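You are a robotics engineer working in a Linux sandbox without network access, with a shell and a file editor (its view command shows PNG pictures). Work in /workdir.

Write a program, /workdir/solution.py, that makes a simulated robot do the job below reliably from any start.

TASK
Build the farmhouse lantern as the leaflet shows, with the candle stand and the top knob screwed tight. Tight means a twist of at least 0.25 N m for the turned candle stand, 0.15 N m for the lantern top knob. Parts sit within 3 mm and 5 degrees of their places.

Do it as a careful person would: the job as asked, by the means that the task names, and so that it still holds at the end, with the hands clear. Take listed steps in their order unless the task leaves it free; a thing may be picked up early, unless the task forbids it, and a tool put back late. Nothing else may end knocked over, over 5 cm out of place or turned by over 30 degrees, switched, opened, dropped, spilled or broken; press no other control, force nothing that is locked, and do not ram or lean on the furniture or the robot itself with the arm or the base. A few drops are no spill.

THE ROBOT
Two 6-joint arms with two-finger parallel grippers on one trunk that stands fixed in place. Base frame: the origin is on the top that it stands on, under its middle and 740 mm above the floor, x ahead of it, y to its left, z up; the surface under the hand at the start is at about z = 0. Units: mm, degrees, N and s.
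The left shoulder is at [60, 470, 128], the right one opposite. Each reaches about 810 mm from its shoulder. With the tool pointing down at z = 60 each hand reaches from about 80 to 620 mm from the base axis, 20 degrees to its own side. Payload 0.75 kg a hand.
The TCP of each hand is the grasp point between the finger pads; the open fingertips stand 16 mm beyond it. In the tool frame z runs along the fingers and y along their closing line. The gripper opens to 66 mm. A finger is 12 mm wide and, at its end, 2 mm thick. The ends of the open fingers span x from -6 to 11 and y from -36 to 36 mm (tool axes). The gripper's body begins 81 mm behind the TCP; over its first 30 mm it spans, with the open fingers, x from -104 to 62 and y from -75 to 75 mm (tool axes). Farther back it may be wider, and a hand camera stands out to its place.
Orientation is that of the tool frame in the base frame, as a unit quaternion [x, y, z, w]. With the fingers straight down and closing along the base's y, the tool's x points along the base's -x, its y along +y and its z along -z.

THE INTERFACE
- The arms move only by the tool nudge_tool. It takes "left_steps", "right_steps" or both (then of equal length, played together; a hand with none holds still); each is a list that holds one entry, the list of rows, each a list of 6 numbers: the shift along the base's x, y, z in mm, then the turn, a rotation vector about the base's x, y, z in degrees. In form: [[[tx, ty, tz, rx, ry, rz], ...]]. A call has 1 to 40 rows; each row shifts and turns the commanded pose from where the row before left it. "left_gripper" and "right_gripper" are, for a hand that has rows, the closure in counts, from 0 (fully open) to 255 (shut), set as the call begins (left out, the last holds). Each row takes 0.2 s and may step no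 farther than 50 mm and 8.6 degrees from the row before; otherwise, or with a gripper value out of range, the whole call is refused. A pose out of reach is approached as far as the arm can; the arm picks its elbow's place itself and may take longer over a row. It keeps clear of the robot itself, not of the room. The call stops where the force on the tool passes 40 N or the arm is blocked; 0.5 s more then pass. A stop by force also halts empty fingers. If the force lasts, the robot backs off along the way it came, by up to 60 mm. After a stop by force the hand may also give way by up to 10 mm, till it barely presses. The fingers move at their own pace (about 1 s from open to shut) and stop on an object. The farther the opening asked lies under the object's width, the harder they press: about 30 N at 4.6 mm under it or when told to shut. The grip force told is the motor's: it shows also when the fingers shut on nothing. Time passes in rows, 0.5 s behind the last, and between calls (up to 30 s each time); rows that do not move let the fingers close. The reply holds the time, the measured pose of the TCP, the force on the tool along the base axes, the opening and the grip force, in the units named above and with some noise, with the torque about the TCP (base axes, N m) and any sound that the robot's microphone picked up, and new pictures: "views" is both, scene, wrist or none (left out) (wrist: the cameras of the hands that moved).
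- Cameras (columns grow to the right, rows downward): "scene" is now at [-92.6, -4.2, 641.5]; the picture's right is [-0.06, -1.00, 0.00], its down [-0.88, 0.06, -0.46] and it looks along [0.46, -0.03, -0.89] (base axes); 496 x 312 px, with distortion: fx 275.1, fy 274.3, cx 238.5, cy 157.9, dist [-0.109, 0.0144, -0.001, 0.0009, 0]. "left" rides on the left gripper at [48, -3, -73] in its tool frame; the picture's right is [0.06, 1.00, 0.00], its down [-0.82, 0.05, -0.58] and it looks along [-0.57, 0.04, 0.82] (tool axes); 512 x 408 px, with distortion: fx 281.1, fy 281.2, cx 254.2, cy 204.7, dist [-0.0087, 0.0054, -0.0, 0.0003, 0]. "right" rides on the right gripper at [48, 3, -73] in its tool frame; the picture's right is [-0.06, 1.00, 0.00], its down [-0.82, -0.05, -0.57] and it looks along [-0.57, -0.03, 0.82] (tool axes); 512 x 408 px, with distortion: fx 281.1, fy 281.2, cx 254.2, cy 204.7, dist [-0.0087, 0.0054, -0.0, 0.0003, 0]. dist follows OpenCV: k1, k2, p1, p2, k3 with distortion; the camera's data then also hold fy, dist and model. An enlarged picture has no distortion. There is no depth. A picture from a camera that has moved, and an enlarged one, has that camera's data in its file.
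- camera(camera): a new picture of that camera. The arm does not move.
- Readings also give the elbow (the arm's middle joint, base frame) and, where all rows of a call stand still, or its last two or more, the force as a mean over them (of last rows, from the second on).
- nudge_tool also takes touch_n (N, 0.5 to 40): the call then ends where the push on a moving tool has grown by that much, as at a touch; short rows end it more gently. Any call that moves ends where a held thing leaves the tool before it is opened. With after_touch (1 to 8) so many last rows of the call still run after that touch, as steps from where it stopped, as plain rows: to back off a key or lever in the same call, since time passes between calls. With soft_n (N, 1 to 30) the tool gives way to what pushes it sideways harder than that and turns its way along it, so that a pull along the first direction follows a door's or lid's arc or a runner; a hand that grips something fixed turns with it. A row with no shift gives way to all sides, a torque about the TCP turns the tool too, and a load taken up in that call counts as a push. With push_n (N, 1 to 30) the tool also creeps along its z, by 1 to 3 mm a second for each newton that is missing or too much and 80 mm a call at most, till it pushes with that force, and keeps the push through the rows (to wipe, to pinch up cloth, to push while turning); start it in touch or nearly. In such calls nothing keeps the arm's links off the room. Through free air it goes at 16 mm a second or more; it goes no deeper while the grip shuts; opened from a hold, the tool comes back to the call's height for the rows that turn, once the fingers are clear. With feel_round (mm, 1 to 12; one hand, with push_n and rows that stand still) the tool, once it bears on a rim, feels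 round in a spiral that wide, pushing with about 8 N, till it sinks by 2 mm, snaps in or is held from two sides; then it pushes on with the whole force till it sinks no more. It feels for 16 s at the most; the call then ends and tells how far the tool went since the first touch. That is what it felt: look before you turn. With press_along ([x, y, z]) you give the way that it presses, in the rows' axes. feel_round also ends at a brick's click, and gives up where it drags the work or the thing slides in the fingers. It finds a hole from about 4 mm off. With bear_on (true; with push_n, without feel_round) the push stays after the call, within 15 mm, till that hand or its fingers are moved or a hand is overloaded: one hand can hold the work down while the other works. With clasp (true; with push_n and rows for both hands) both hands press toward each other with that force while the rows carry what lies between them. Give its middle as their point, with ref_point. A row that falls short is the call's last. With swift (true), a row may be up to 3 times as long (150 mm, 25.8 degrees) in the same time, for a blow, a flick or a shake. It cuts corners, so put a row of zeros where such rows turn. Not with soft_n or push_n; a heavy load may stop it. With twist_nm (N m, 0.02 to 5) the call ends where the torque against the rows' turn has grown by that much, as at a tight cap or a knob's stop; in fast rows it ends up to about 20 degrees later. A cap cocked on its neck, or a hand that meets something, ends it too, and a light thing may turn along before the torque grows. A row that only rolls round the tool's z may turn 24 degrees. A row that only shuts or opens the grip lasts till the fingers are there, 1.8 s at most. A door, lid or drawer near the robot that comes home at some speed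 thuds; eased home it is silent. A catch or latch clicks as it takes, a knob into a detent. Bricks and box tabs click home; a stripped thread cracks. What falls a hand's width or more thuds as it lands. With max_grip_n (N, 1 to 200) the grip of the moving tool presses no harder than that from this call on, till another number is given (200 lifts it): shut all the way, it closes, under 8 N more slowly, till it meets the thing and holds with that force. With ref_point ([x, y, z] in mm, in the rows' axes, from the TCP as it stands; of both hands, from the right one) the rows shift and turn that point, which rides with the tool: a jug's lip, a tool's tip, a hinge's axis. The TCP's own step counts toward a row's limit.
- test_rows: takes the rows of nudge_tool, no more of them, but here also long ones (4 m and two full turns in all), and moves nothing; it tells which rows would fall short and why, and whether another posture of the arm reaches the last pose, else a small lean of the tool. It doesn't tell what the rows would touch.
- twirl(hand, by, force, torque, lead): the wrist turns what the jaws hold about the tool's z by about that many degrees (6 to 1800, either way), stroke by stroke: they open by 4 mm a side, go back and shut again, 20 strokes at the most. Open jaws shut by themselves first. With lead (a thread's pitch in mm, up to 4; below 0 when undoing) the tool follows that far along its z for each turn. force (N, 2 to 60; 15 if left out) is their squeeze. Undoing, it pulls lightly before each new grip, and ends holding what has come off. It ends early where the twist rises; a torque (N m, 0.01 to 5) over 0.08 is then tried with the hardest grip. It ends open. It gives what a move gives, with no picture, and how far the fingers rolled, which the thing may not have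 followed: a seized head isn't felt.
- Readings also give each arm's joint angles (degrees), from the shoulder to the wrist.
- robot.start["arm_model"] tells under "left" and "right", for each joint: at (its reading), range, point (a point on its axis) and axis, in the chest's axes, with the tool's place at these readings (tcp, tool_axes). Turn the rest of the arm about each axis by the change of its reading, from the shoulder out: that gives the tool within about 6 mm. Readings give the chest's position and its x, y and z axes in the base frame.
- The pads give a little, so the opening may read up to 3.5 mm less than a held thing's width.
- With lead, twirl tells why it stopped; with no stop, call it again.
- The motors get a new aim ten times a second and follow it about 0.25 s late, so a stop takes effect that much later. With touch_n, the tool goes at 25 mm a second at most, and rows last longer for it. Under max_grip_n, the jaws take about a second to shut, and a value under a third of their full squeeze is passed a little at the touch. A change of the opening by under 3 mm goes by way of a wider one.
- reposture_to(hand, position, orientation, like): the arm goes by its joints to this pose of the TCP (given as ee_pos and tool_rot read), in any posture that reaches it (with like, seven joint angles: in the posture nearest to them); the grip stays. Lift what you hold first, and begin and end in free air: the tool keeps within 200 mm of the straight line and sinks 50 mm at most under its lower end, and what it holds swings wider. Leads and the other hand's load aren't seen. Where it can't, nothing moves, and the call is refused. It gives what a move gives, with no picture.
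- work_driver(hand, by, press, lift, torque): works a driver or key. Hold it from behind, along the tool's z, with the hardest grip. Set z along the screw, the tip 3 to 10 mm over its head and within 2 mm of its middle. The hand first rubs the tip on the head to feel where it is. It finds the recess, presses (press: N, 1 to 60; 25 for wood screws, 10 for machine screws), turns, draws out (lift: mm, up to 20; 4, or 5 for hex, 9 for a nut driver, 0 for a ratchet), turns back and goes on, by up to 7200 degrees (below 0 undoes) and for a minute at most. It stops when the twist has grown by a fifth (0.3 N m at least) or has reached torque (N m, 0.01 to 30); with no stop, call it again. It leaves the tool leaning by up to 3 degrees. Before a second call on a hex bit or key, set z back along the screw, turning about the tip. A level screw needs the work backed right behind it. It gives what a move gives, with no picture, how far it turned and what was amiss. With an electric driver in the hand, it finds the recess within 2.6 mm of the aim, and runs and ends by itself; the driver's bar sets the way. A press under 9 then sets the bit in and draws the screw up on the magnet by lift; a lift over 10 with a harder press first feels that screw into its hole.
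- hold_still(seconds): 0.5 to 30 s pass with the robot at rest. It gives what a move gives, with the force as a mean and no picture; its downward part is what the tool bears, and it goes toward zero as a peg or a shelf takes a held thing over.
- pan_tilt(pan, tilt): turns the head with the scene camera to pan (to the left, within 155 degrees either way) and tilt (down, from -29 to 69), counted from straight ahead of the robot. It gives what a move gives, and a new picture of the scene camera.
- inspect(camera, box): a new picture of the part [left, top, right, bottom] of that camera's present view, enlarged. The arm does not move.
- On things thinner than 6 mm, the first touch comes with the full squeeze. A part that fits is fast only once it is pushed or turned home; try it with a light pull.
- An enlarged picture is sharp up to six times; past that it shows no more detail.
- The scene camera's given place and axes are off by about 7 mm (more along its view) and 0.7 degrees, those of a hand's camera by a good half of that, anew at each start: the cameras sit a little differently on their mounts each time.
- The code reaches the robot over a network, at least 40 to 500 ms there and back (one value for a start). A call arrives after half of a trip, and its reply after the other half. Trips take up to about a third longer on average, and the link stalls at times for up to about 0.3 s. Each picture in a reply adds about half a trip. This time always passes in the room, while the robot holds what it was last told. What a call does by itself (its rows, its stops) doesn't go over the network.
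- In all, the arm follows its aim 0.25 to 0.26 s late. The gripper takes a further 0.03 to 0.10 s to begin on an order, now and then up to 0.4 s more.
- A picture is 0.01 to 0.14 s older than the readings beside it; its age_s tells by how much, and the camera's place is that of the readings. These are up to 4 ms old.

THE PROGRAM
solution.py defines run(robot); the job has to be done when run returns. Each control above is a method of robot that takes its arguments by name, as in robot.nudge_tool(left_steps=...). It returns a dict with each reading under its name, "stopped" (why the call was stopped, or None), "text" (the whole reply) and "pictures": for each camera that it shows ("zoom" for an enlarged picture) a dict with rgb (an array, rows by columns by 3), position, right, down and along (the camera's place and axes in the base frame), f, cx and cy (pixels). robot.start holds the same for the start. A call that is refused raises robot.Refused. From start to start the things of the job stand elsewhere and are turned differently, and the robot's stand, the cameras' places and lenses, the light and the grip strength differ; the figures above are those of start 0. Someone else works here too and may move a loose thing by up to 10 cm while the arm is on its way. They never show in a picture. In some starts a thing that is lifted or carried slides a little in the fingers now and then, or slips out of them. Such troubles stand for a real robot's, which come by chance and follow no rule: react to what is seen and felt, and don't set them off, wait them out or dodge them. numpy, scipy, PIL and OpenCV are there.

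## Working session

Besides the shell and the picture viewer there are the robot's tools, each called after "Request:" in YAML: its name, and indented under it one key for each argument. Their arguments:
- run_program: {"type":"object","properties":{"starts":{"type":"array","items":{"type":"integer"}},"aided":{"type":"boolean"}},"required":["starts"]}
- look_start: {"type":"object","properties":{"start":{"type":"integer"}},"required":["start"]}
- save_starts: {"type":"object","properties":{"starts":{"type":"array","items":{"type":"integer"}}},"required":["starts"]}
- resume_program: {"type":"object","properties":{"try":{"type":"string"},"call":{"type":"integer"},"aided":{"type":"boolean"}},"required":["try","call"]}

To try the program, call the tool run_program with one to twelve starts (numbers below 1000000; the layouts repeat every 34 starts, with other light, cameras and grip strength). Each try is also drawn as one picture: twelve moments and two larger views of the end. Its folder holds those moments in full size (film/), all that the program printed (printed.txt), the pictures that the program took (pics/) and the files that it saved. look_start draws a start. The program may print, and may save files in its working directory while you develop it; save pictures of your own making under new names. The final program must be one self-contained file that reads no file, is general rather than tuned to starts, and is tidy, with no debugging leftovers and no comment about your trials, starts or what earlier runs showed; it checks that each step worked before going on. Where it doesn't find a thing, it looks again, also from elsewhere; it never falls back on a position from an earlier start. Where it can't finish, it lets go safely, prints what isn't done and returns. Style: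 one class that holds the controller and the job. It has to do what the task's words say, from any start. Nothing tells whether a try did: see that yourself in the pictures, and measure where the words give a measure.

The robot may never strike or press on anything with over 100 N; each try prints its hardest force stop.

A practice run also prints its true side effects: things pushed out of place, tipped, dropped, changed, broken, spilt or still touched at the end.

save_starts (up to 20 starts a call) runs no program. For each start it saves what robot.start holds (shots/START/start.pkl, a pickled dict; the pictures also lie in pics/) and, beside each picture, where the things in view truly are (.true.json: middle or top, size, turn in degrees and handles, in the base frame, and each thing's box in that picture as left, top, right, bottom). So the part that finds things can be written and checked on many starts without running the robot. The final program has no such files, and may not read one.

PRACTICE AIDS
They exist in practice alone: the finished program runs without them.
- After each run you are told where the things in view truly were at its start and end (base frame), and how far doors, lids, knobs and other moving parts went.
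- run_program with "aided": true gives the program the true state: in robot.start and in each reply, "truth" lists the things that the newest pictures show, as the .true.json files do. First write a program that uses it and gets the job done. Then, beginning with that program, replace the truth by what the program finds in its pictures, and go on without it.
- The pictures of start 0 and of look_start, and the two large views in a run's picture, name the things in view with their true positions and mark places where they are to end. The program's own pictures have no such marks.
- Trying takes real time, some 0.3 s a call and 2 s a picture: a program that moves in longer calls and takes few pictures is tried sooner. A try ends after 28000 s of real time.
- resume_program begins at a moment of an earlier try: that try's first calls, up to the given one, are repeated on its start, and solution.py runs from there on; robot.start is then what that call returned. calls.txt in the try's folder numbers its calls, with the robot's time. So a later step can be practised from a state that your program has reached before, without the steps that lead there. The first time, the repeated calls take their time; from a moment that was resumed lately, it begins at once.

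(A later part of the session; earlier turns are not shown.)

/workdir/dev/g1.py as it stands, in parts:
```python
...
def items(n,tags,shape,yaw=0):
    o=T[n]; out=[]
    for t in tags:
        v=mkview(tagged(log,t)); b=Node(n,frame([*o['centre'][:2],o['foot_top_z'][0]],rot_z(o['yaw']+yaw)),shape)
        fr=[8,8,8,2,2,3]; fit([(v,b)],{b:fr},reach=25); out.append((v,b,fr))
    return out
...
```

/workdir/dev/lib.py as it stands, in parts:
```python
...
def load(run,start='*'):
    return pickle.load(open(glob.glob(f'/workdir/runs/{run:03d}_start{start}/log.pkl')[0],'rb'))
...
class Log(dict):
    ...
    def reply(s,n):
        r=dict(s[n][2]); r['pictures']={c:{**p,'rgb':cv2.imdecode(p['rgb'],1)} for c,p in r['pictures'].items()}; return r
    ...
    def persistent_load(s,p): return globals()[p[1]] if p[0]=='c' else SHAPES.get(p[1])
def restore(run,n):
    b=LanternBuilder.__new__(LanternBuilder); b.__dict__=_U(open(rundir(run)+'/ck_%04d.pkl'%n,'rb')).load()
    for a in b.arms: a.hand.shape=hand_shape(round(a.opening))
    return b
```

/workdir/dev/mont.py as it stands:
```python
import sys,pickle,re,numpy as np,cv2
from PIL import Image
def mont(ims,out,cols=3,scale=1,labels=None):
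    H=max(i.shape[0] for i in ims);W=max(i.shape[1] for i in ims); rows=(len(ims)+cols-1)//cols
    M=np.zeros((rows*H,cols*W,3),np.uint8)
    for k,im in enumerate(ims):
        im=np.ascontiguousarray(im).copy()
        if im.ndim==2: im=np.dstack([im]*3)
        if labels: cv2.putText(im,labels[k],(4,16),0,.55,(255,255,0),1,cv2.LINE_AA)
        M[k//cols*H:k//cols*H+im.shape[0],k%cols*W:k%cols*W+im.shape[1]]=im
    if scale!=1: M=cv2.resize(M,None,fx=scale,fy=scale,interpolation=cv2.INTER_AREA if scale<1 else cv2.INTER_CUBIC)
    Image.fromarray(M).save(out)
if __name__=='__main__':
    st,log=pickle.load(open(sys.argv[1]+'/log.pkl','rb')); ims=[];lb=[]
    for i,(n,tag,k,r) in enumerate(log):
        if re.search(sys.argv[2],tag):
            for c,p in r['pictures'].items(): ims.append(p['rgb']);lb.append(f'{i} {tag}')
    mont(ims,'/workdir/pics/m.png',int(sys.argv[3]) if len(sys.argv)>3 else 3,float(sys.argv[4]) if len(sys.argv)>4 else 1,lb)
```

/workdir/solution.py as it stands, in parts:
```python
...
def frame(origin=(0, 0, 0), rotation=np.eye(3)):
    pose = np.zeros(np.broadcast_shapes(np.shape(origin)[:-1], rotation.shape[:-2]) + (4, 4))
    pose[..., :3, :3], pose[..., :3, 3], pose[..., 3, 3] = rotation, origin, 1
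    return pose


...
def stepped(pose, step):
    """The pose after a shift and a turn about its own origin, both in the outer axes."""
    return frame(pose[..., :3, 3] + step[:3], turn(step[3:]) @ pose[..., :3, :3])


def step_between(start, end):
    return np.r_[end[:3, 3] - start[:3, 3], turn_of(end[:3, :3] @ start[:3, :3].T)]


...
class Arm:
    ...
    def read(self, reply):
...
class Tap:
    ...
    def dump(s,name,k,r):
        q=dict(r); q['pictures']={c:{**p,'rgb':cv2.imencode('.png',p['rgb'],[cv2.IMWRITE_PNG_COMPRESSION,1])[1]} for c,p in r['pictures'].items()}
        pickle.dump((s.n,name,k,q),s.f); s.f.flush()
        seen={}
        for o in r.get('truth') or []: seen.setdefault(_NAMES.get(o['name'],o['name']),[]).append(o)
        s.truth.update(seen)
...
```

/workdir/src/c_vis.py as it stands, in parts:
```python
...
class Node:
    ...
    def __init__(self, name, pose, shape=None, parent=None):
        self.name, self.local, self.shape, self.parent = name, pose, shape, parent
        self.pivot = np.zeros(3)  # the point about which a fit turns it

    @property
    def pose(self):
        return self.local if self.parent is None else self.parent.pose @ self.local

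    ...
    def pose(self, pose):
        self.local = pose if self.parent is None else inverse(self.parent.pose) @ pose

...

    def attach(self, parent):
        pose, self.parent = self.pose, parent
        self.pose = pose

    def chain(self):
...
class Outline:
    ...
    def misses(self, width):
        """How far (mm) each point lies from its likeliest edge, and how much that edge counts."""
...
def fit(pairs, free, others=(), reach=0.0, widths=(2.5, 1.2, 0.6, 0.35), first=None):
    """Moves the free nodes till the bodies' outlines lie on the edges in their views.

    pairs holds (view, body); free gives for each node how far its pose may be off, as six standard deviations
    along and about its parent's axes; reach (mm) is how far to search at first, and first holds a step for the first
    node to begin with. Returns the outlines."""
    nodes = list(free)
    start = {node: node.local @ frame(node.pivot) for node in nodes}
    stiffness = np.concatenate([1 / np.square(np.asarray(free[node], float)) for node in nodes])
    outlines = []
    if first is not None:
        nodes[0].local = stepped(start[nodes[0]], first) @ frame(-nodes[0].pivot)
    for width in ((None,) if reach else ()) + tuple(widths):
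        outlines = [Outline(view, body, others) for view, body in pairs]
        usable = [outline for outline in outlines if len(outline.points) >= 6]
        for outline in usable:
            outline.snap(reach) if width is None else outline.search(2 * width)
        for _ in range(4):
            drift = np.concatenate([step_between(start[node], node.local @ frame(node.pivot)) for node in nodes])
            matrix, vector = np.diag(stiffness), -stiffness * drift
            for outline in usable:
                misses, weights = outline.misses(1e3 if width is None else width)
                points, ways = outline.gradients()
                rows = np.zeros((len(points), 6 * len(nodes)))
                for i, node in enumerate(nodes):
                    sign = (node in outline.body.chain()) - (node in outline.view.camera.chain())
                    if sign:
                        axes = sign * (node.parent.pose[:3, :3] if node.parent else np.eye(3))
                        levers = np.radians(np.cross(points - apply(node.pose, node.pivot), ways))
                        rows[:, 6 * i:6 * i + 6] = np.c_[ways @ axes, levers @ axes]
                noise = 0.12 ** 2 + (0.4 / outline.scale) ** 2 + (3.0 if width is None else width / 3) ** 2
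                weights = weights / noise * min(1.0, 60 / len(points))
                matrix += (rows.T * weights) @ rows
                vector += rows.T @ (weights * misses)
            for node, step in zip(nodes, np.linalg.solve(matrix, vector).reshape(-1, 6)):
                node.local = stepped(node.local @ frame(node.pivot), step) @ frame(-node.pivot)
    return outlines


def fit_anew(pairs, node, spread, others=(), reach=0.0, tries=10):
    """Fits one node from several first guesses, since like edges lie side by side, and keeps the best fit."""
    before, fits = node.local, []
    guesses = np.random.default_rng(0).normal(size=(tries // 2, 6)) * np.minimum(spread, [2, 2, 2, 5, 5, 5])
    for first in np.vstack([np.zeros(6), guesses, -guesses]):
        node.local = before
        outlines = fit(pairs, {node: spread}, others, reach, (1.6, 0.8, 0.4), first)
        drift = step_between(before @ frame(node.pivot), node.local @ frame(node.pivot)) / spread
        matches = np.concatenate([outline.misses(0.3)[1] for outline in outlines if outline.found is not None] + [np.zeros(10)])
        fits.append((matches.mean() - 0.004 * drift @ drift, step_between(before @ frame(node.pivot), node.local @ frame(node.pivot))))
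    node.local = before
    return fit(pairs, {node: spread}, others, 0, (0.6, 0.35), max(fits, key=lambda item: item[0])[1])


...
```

View /workdir/pics/m.png

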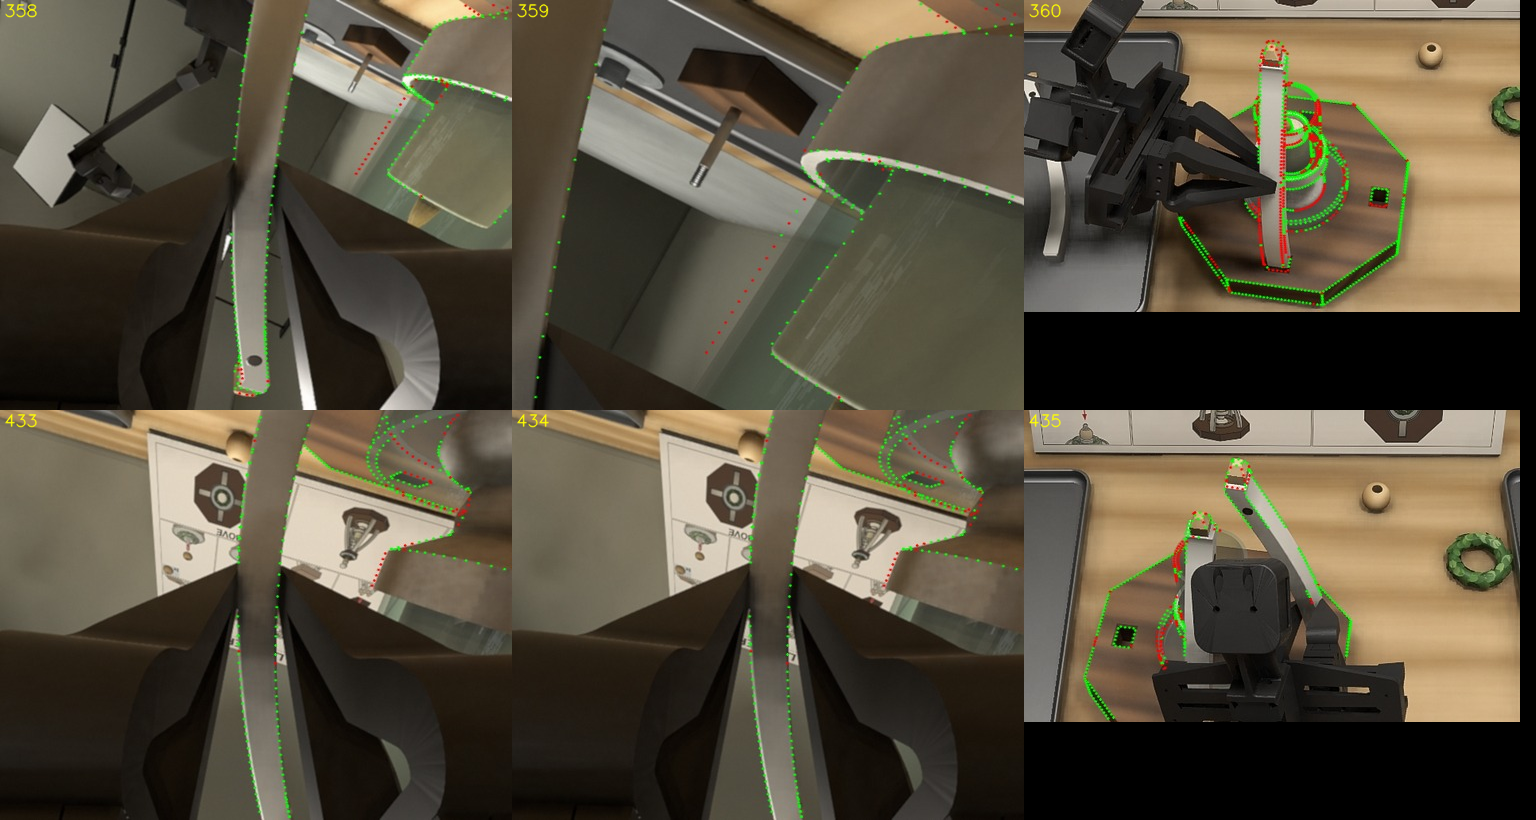

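```bash
cd /workdir && cat > dev/replay.py <<'EOF'
# replay.py RUN n n n : runs the try's own solution.py on its logged replies and saves the state just BEFORE call n as rk_n.pkl
import os,sys,glob,pickle,cv2,tempfile
os.environ["OMP_NUM_THREADS"]=os.environ["OPENBLAS_NUM_THREADS"]="1"
a=sys.argv[1].split('_'); d=glob.glob('/workdir/runs/%03d_start%s'%(int(a[0]),(a+['*'])[1]))[0]; want=set(map(int,sys.argv[2:]))
f=open(d+'/log.pkl','rb')
def nxt():
    n,name,k,r=pickle.load(f); r['pictures']={c:{**p,'rgb':cv2.imdecode(p['rgb'],1)} for c,p in r['pictures'].items()}; return n,name,r
G={'__name__':'sol'}; os.chdir(tempfile.mkdtemp()); exec(compile(open(d+'/solution.py').read(),'sol','exec'),G)
G['Tap'].dump=lambda s,name,k,r:None; G['Tap'].flush=lambda s:None; G['checkpoint']=lambda *a:None
class R:
    Refused=type('Refused',(Exception,),{})
    def __getattr__(s,name):
        def g(**k):
            n,nm,r=nxt(); assert nm==name,(n,nm,name)
            if n in want:
                with open(d+'/rk_%04d.pkl'%n,'wb') as o: G['_P'](o).dump({k:v for k,v in G['TAP'].b.__dict__.items() if k!='robot'})
                if n==max(want): os._exit(0)
            return r
        return g
r=R(); r.start=nxt()[2]; G['run'](r); print(open('trace.txt').read()[-600:])
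EOF
python3 - <<'EOF'
p='dev/lib.py'; s=open(p).read()
s=s.replace("def restore(run,n):","def restore(run,n,k='ck'):").replace("'/ck_%04d.pkl'%n","'/%s_%04d.pkl'%(k,n)")
s+='''
class Fake:
    "gives the logged replies from call n on"
    def __init__(s,L,n): s.L,s.n=L,n-1
    def __getattr__(s,name):
        def f(**k):
            s.n+=1; assert s.L[s.n][0]==name,(s.n,name); return s.L.reply(s.n)
        return f
def truth(L,n,name): return [(o['centre'],o['yaw'],o['tilt']) for o in L[n][2].get('truth',[]) if name in o['name'] and 'tray' not in o['name']]
'''
open(p,'w').write(s)
p='src/c_vis.py'; s=open(p).read()
s=s.replace('''        self.pivot = np.zeros(3)  # the point about which a fit turns it
''','''
    pivot = np.zeros(3)  # the point about which a fit turns it, in its own frame
    axes = np.eye(3)  # the axes along and about which a fit moves it, in its parent's frame
''')
s=s.replace('''    def attach(self, parent):''','''    def nudge(self, step):
        step = np.r_[self.axes @ step[:3], self.axes @ step[3:]]
        self.local = stepped(self.local @ frame(self.pivot), step) @ frame(-self.pivot)

    def drift(self, before):
        """The nudge that has brought it here from an earlier pose on its parent."""
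        step = step_between(before @ frame(self.pivot), self.local @ frame(self.pivot))
        return np.r_[step[:3] @ self.axes, step[3:] @ self.axes]

    def attach(self, parent):''')
s=s.replace('''        pose, self.parent = self.pose, parent
        self.pose = pose
''','''        pose, self.parent, self.axes = self.pose, parent, np.eye(3)
        self.pose = pose
''')
s=s.replace("    along and about its parent's axes;","    along and about its axes;")
s=s.replace("start = {node: node.local @ frame(node.pivot) for node in nodes}","start = {node: node.local for node in nodes}")
s=s.replace("        nodes[0].local = stepped(start[nodes[0]], first) @ frame(-nodes[0].pivot)\n","        nodes[0].nudge(first)\n")
s=s.replace("np.concatenate([step_between(start[node], node.local @ frame(node.pivot)) for node in nodes])","np.concatenate([node.drift(start[node]) for node in nodes])")
s=s.replace("axes = sign * (node.parent.pose[:3, :3] if node.parent else np.eye(3))","axes = sign * (node.parent.pose[:3, :3] if node.parent else np.eye(3)) @ node.axes")
s=s.replace("                node.local = stepped(node.local @ frame(node.pivot), step) @ frame(-node.pivot)\n","                node.nudge(step)\n")
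a=s.index("        drift = step_between(before @"); b=s.index("    node.local = before\n    return fit(")
s=s[:a]+'''        drift = node.drift(before)
        fits.append((match(outlines) - 0.004 * np.sum((drift / spread) ** 2), drift))
'''+s[b:]
s=s.replace('''def fit_anew(''','''def match(outlines):
    """How closely outlines lie on the edges found for them, from 0 to 1."""
    weights = [outline.misses(0.3)[1] for outline in outlines if outline.found is not None]
    return np.concatenate(weights + [np.zeros(10)]).mean()


def fit_anew(''')
open(p,'w').write(s)
EOF
grep -n "sight_load\|grip left 0" runs/017_start9/trace.txt | awk '{print $2,$4}' | tr '\n' ' '; time python3 dev/replay.py 17_9 352 408 & python3 dev/replay.py 16_9 351 429; wait; grep "grip left 0" runs/017_start9/trace.txt | cut -c1-40
```

```text
350 grip 352 sight_load 354 sight_load 358 sight_load 363 sight_load 366 sight_load 374 sight_load 377 sight_load 385 sight_load 387 sight_load 397 grip 407 grip 409 sight_load 412 sight_load 416 sight_load 421 sight_load 424 sight_load 430 sight_load 433 sight_load 440 sight_load 443 sight_load 448 sight_load 451 sight_load 456 sight_load 459 sight_load 465 sight_load 468 sight_load 475 sight_load 478 sight_load 484 sight_load  350   721s grip left 0 ->  [1 calls 0.0
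 397   800s grip left 0 ->  [1 calls 0.0
 407   822s grip left 0 ->  [1 calls 0.0
real	0m34.306s
user	0m32.702s
sys	0m0.518s
```

```bash
cd /workdir && wc -l src/*.py dev/*.py && cat src/a_geom.py src/b_parts.py
```

```text
   241 src/a_geom.py
   107 src/b_parts.py
   314 src/c_vis.py
   139 src/d_arm.py
   471 src/e_job.py
   243 src/f_steps.py
    47 dev/base.py
    21 dev/c1.py
    25 dev/c2.py
    20 dev/c3.py
    12 dev/c4.py
     8 dev/c5.py
    17 dev/d1.py
    25 dev/d2.py
    32 dev/d3.py
    33 dev/d4.py
    31 dev/g1.py
    30 dev/g2.py
    38 dev/g3.py
    22 dev/g4.py
    51 dev/g5.py
    19 dev/g6.py
     8 dev/g7.py
   110 dev/harness.py
    71 dev/kin.py
    84 dev/lib.py
    18 dev/mont.py
     6 dev/ov.py
    25 dev/p1.py
    11 dev/p2.py
    12 dev/plot.py
    20 dev/replay.py
    18 dev/t1.py
     7 dev/t2.py
    21 dev/t3.py
    15 dev/t4.py
    10 dev/t5.py
    11 dev/t6.py
     9 dev/t7.py
    14 dev/t8.py
    22 dev/x1.py
     9 dev/x2.py
    24 dev/x3.py
    16 dev/x4.py
  2487 total
"""Builds the farmhouse lantern with two arms, guided by edge models of its parts."""
import collections
import functools
import itertools

import cv2
import numpy as np
from scipy.optimize import least_squares
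from scipy.sparse.csgraph import dijkstra
from scipy.spatial import ConvexHull
from scipy.spatial.transform import Rotation

UP = np.array([0.0, 0.0, 1.0])
SIGHT = 30  # gaps wider than this are not told apart


# ---------------------------------------------------------------- rigid motions (mm, degrees)

def unit(v):
    v = np.asarray(v, float)
    return v / np.maximum(np.linalg.norm(v, axis=-1, keepdims=True), 1e-12)


def turn(vector):
    return cv2.Rodrigues(np.radians(np.asarray(vector, float)))[0]


def turn_of(rotation):
    return Rotation.from_matrix(rotation).as_rotvec(degrees=True)


def spin(axis, angle):
    """The rotation about one of the three axes; a stack of them for a stack of angles."""
    cos, sin = np.cos(np.radians(angle)), np.sin(np.radians(angle))
    i, j = (axis + 1) % 3, (axis + 2) % 3
    rotation = np.zeros(np.shape(angle) + (3, 3))
    rotation[..., axis, axis] = 1
    rotation[..., i, i] = rotation[..., j, j] = cos
    rotation[..., j, i], rotation[..., i, j] = sin, -sin
    return rotation


rot_x, rot_y, rot_z = (functools.partial(spin, axis) for axis in range(3))
inverse = np.linalg.inv


def frame(origin=(0, 0, 0), rotation=np.eye(3)):
    pose = np.zeros(np.broadcast_shapes(np.shape(origin)[:-1], rotation.shape[:-2]) + (4, 4))
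    pose[..., :3, :3], pose[..., :3, 3], pose[..., 3, 3] = rotation, origin, 1
    return pose


def apply(pose, points):
    origin = pose[:3, 3] if pose.ndim == 2 else pose[..., None, :3, 3]
    return np.asarray(points, float) @ np.swapaxes(pose[..., :3, :3], -1, -2) + origin


def shifted(pose, shift):
    return frame(pose[..., :3, 3] + shift, pose[..., :3, :3])


def stepped(pose, step):
    """The pose after a shift and a turn about its own origin, both in the outer axes."""
    return frame(pose[..., :3, 3] + step[:3], turn(step[3:]) @ pose[..., :3, :3])


def step_between(start, end):
    return np.r_[end[:3, 3] - start[:3, 3], turn_of(end[:3, :3] @ start[:3, :3].T)]


def heading_of(vector):
    return np.degrees(np.arctan2(vector[1], vector[0]))


def level(angle):
    return np.array([np.cos(np.radians(angle)), np.sin(np.radians(angle)), 0.0])


def wrapped(angle, period=360.0):
    return (angle + period / 2) % period - period / 2


def upright(pose, heading):
    """The pose with its z axis as it is, turned about that till its x axis has the heading."""
    return pose @ frame(rotation=rot_z(heading - heading_of(pose[:3, 0])))


def lean_of(pose):
    return np.degrees(np.arccos(np.clip(pose[2, 2], -1, 1)))


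# ---------------------------------------------------------------- shapes

class Lathe:
    """A body of revolution about z. The profile (r, z) runs anticlockwise round its section;
    a third entry marks a corner that shows as a ring."""

    def __init__(self, profile, clear=False, pitch=2.0, fewest=16):
        self.profile = np.array([p[:2] for p in profile], float)
        self.sharp = np.array([len(p) > 2 for p in profile])
        self.clear = clear
        self.radius, self.top = self.profile.max(axis=0)
        self.bottom = self.profile[:, 1].min()
        self.middle = UP * (self.top + self.bottom) / 2
        self.corners = np.vstack([polygon(r * np.cos(np.pi / 16), 16, z) for r, z in self.profile])
        along = np.roll(self.profile, -1, axis=0) - self.profile
        self.normals = unit(np.c_[along[:, 1], -along[:, 0]])
        counts = np.where(self.profile[:, 0] > 0, np.clip(6.3 * self.profile[:, 0] / pitch, fewest, 72), 0).astype(int)
        self.ring = np.repeat(np.arange(len(counts)), counts)
        self.ring_angle = np.concatenate([(np.arange(n) + 0.5) * 2 * np.pi / max(n, 1) for n in counts])
        counts = np.maximum(np.linalg.norm(along, axis=1) / pitch, 1).astype(int)
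        self.side = np.repeat(np.arange(len(counts)), counts)
        self.side_share = np.concatenate([(np.arange(n) + 0.5) / n for n in counts])[:, None]
        outline = np.round((self.profile - [0, self.bottom - SIGHT]) * 4).astype(np.int32)
        section = np.zeros(outline.max(axis=0)[::-1] + 4 * SIGHT, np.uint8)
        cv2.fillPoly(section, [outline], 1)
        self.field = (cv2.distanceTransform(1 - section, cv2.DIST_L2, 5) - cv2.distanceTransform(section, cv2.DIST_L2, 5)) / 4

    def cloud(self):
        return skin([self.corners], 10.0)

    def edges(self, eye):
        """Points and tangents of the rings and the outline as seen from the eye, and which of them count."""
        r, z = self.profile[self.ring].T
        cos, sin = np.cos(self.ring_angle), np.sin(self.ring_angle)
        radial = eye[0] * cos + eye[1] * sin - r
        after, before = self.normals[self.ring], self.normals[self.ring - 1]
        faces_after = after[:, 0] * radial + after[:, 1] * (eye[2] - z) > 0
        faces_before = before[:, 0] * radial + before[:, 1] * (eye[2] - z) > 0
        shows = np.where(self.sharp[self.ring], faces_after | faces_before | self.clear,
                         (faces_after != faces_before) & (not self.clear))
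        points, tangents, valid = [np.c_[r * cos, r * sin, z]], [np.c_[-sin, cos, 0 * z]], [shows]
        start, end = self.profile[self.side], np.roll(self.profile, -1, axis=0)[self.side]
        r, z = (start + self.side_share * (end - start)).T
        nr, nz = self.normals[self.side].T
        grazing = (nr * r + nz * (z - eye[2])) / ((nr + 1e-9) * max(np.hypot(eye[0], eye[1]), 1e-6))
        for sign in (1, -1):
            angle = np.arctan2(eye[1], eye[0]) + sign * np.arccos(np.clip(grazing, -1, 1))
            cos, sin = np.cos(angle), np.sin(angle)
            points.append(np.c_[r * cos, r * sin, z])
            tangents.append(np.c_[-nz * cos, -nz * sin, nr])
            valid.append((np.abs(grazing) < 0.97) & (nr > 0.1))
        return np.vstack(points), np.vstack(tangents), np.concatenate(valid)

    def hides(self, points, eye):
        hidden = np.zeros(len(points), bool)
        if self.clear:
            return hidden
        rays = unit(eye - points)
        size = np.hypot(self.radius, (self.top - self.bottom) / 2)
        nearest = ((self.middle - points) * rays).sum(axis=1)
        near = np.flatnonzero(np.linalg.norm(points + rays * nearest[:, None] - self.middle, axis=1) < size)
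        reach = np.maximum(nearest[near, None] + np.arange(-size, size, 1.0), 0)
        probes = points[near, None] + rays[near, None] * reach[..., None]
        hidden[near] = ((self.distance(probes) < -0.6) & (reach > 0.5)).any(axis=1)
        return hidden

    def distance(self, points):
        rows = np.clip((points[..., 2] - self.bottom + SIGHT) * 4 + 0.5, 0, self.field.shape[0] - 1).astype(int)
        columns = np.minimum(np.hypot(points[..., 0], points[..., 1]) * 4 + 0.5, self.field.shape[1] - 1).astype(int)
        return self.field[rows, columns]


class Solid:
    """Convex pieces, given by their corners, with the straight edges that show and any turned pieces."""

    def __init__(self, pieces, lines=(), turned=(), pitch=3.0, margin=-0.3):
        self.margin = margin
        self.pieces = list(pieces)
        self.corners = np.vstack(self.pieces + [piece.corners for piece in turned])
        self.middle = np.vstack(self.pieces).mean(axis=0)
        self.hulls = [np.unique(ConvexHull(piece).equations.round(6), axis=0) for piece in pieces]
        self.turned = list(turned)
        self.lines = np.array(lines, float).reshape(-1, 2, 3)
        counts = np.maximum(np.linalg.norm(self.lines[:, 1] - self.lines[:, 0], axis=1) / pitch, 1).astype(int)
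        self.line = np.repeat(np.arange(len(counts)), counts)
        self.share = np.array([(i + 0.5) / n for n in counts for i in range(n)]).reshape(-1, 1)

    def edges(self, eye):
        start, end = self.lines[self.line, 0], self.lines[self.line, 1]
        sets = [(start + self.share * (end - start), unit(end - start), np.ones(len(start), bool))]
        sets += [piece.edges(eye) for piece in self.turned]
        return tuple(np.concatenate(column) for column in zip(*sets))

    def cloud(self):
        return skin(self.pieces + [piece.corners for piece in self.turned], 10.0)

    def hides(self, points, eye):
        hidden = np.zeros(len(points), bool)
        for planes in self.hulls:
            if (planes[:, :3] @ eye + planes[:, 3]).max() < 5:
                continue
            outside = points @ planes[:, :3].T + planes[:, 3] - self.margin
            rate = (eye - points) @ planes[:, :3].T
            crossing = -outside / np.where(np.abs(rate) < 1e-9, 1e-9, rate)
            enter = np.where(rate < 0, crossing, 0).max(axis=1)
            hidden |= np.maximum(enter, 0) < np.where(rate < 0, 1, crossing).min(axis=1)
        for piece in self.turned:
            hidden |= piece.hides(points, eye)
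        return hidden

    def distance(self, points):
        gaps = [(points @ planes[:, :3].T + planes[:, 3]).max(axis=1) for planes in self.hulls]
        return np.min(gaps + [piece.distance(points) for piece in self.turned], axis=0)


def skin(pieces, pitch):
    """Points about a pitch apart all over the hulls of convex pieces."""
    points = [piece[ConvexHull(piece).vertices] for piece in pieces]
    for piece in pieces:
        for triangle in piece[ConvexHull(piece).simplices]:
            n = int(np.linalg.norm(triangle - np.roll(triangle, 1, axis=0), axis=1).max() / pitch) + 1
            points.append(np.array([(i, j, n - i - j) for i in range(n + 1) for j in range(n + 1 - i)]) / n @ triangle)
    corners, points = np.vstack(points[:len(pieces)]), np.vstack(points)
    return np.vstack([thinned(corners, 2.0), thinned(points, pitch)])


def thinned(points, pitch):
    return points[np.unique(np.round(points / pitch), axis=0, return_index=True)[1]]


def box(xs, ys, zs):
    return np.array(list(itertools.product(xs, ys, zs)), float)


def polygon(apothem, sides, z, middle=(0, 0)):
    return np.array([level((i + 0.5) * 360 / sides) * apothem / np.cos(np.pi / sides) + [*middle, z]
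                     for i in range(sides)])


def loop(corners):
    return list(zip(corners, np.roll(corners, -1, axis=0)))


def prism(apothem, sides, bottom, top):
    """The corners and the edges of an upright regular prism."""
    low, high = polygon(apothem, sides, bottom), polygon(apothem, sides, top)
    return np.vstack([low, high]), loop(low) + loop(high) + list(zip(low, high))


# ---------------------------------------------------------------- the parts and the hand

RING = "ring"
TRAY_BED = 4.0
FLOOR_FEET, FLOOR_TOP, STUD_TOP, MORTISE_RADIUS = 3.0, 29.0, 43.0, 74.0
BLOCK_TOP, ROD_TOP = 19.0, 68.0
RIB_HEIGHTS = [0, 24, 40, 56, 72, 90, 110, 130, 155, 181.8, 187.2]
RIB_MIDDLES = [0, 0, -0.9, -3.8, -7.9, -13.5, -21.0, -29.6, -41.7, -56, -56]


def rectangle(x, half_x, half_y, z):
    return box([x - half_x, x + half_x], [-half_y, half_y], [z])[[0, 1, 3, 2]]


def bolt(foot, top):
    return Lathe([(0, foot), (4, foot, RING), (4, top - 1), (3, top, RING), (0, top)])


def floor_shape():
    corners, lines = prism(95, 8, FLOOR_FEET, FLOOR_TOP)
    for angle in (0, 90, 180, 270):
        lines += loop(rectangle(MORTISE_RADIUS, 6.7, 8.7, FLOOR_TOP - 1.1) @ rot_z(angle).T)
    return Solid([corners - (corners[:, 2:] > FLOOR_FEET) * UP], lines, [bolt(FLOOR_TOP, STUD_TOP)])


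def block_shape():
    corners, lines = prism(29, 4, 0, BLOCK_TOP)
    return Solid([corners], lines, [bolt(BLOCK_TOP, ROD_TOP)], pitch=2.0)


def rib_shape():
    """A rib stands on its foot at the origin and bends toward -x."""
    body = [rectangle(0, 4.9, 6.6, 0), rectangle(0, 6.2, 8, 1.4)]
    body += [rectangle(x, 6.2, 8, z) for x, z in zip(RIB_MIDDLES[1:], RIB_HEIGHTS[1:])]
    tenon = [rectangle(RIB_MIDDLES[-1], half, half, z) for half, z in ((5.45, 187), (5.45, 194), (2.5, 200))]
    pieces, lines = [], loop(body[0]) + loop(body[-1]) + loop(tenon[-1])
    for sections in (body, tenon):
        for low, high in zip(sections, sections[1:]):
            pieces.append(np.vstack([low, high]))
            lines += list(zip(low, high))
    return Solid(pieces, lines)


def tray_shape():
    """The rim of a tray whose long side runs along x."""
    rims = [box([s * 147, s * 155], [-135, 135], [0, 14]) for s in (1, -1)]
    rims += [box([-155, 155], [s * 127, s * 135], [0, 14]) for s in (1, -1)]
    lines = [([s * 153.6, -115, 14], [s * 153.6, 115, 14]) for s in (1, -1)]
    lines += [([-135, s * 134, 14], [135, s * 134, 14]) for s in (1, -1)]
    return Solid(rims, lines, pitch=6.0)


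def leaflet_shape():
    """It stands on its lower edge, along y, and leans back toward +x."""
    face = np.array([[0, -210, 2], [0, 210, 2], [150, 210, 265], [150, -210, 265]], float)
    return Solid([np.vstack([face, box([0, 193], [-210, 210], [0])])], loop(face), pitch=6.0)


SHAPES = {
    "tray": tray_shape(),
    "leaflet": leaflet_shape(),
    "pole": Solid([np.vstack([polygon(56, 8, 0), polygon(56, 8, 20)]),
                   np.vstack([polygon(36, 8, 0), polygon(30, 8, 560, (-125, 0))])]),
    "plinth": Solid([np.vstack([polygon(112, 8, 0), polygon(112, 8, 25)]),
                     np.vstack([polygon(75, 8, 0), polygon(75, 8, 170)])]),
    "floor": floor_shape(),
    "block": block_shape(),
    "rib": rib_shape(),
    "dish": Lathe([(4.5, 0, RING), (43.5, 0), (45.15, 1.45, RING), (46, 16, RING), (43, 16, RING), (42, 3.5),
                   (4.5, 3.5, RING)], clear=True, fewest=48),
    "stand": Lathe([(0, 12), (4.3, 12), (4.3, 0, RING), (26, 0, RING), (26, 4.9), (21.4, 10), (13.6, 14.4), (11.3, 19),
                    (11.3, 25), (12.7, 30.2), (29, 40, RING), (29, 54, RING), (26.4, 54, RING), (26.4, 46.3, RING),
                    (18.2, 46.3, RING), (18.2, 40, RING), (0, 40)]),
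    "votive": Lathe([(0, 0), (15.5, 0), (17, 1.1), (17, 42, RING), (14.5, 42, RING), (14.5, 39.6), (2, 39.6),
                     (3.8, 44.5), (2.4, 52), (0, 57)]),
    "chimney": Lathe([(22.1, 0, RING), (24.5, 0, RING), (24.5, 62, RING), (22.1, 62, RING)], clear=True),
    "roof": Lathe([(4.5, 0), (41.5, 0, RING), (41.5, 3, RING), (12, 3, RING), (12, 18, RING), (4.5, 18, RING)]),
    "ring": Lathe([(21 + 6.3 * np.cos(a), 7 + 6.3 * np.sin(a)) for a in np.radians(np.arange(-90, 270, 30))]),
    "bead": Lathe([(4.5, 0, RING), (6.9, 0.8), (10.2, 3), (11.95, 6.3), (12.5, 10), (11.95, 13.7), (10.2, 17),
                   (6.9, 19.2), (4.5, 20, RING)], pitch=1.5),
    "knob": Lathe([(0, 10), (4.2, 10), (4.2, 0, RING), (13.6, 0, RING), (13.6, 3.9, RING), (11.6, 5), (8.6, 8), (9.7, 12),
                   (12.8, 16), (15.55, 20), (15.55, 28), (14.05, 32), (9.9, 36), (5.2, 38.8), (0, 40)], pitch=1.5),
}


@functools.lru_cache(maxsize=None)
def hand_shape(opening):
    """The hand in the tool frame: two fingers, their carriages, the rail, the motor, the camera and a bracket."""
    inner = opening / 2
    finger = np.vstack([box([-2, 9], [inner, inner + 2.7], [15.5]), box([-21, 22], [inner + 4, inner + 22], [-30]),
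                        box([-31, 30], [inner + 7, inner + 30], [-58])])
    carriage = box([-31, 30], [inner + 7, inner + 30], [-81, -58])
    body = [box([-24, 24], [-64, 64], [-112, -81]), box([-36, 24], [-32, 32], [-215, -112]),
            box([24, 62], [-16, 16], [-102, -68]), box([-112, -24], [-25, 25], [-132, -80])]
    return Solid([piece * [1, side, 1] for piece in (finger, carriage) for side in (1, -1)] + body, margin=1.0)


def finger_edges(opening):
    """The edges of the fingers that their own camera sees."""
    lines = []
    for side in (1, -1):
        tip, heel, outer_tip, back, outer_back = (
            np.array([x, side * (opening / 2 + y), z]) for x, y, z in
            ((-1.1, 0, 15.3), (8.45, 0, 15.3), (8.45, 2.7, 15.3), (-21.35, 5.65, -40.3), (18, 21.2, -30.3)))
        lines += [(tip, back), (tip, heel), (outer_tip, outer_back)]
    return Solid([box([-1, 1], [-1, 1], [-200, -199])], lines, pitch=1.5)
```

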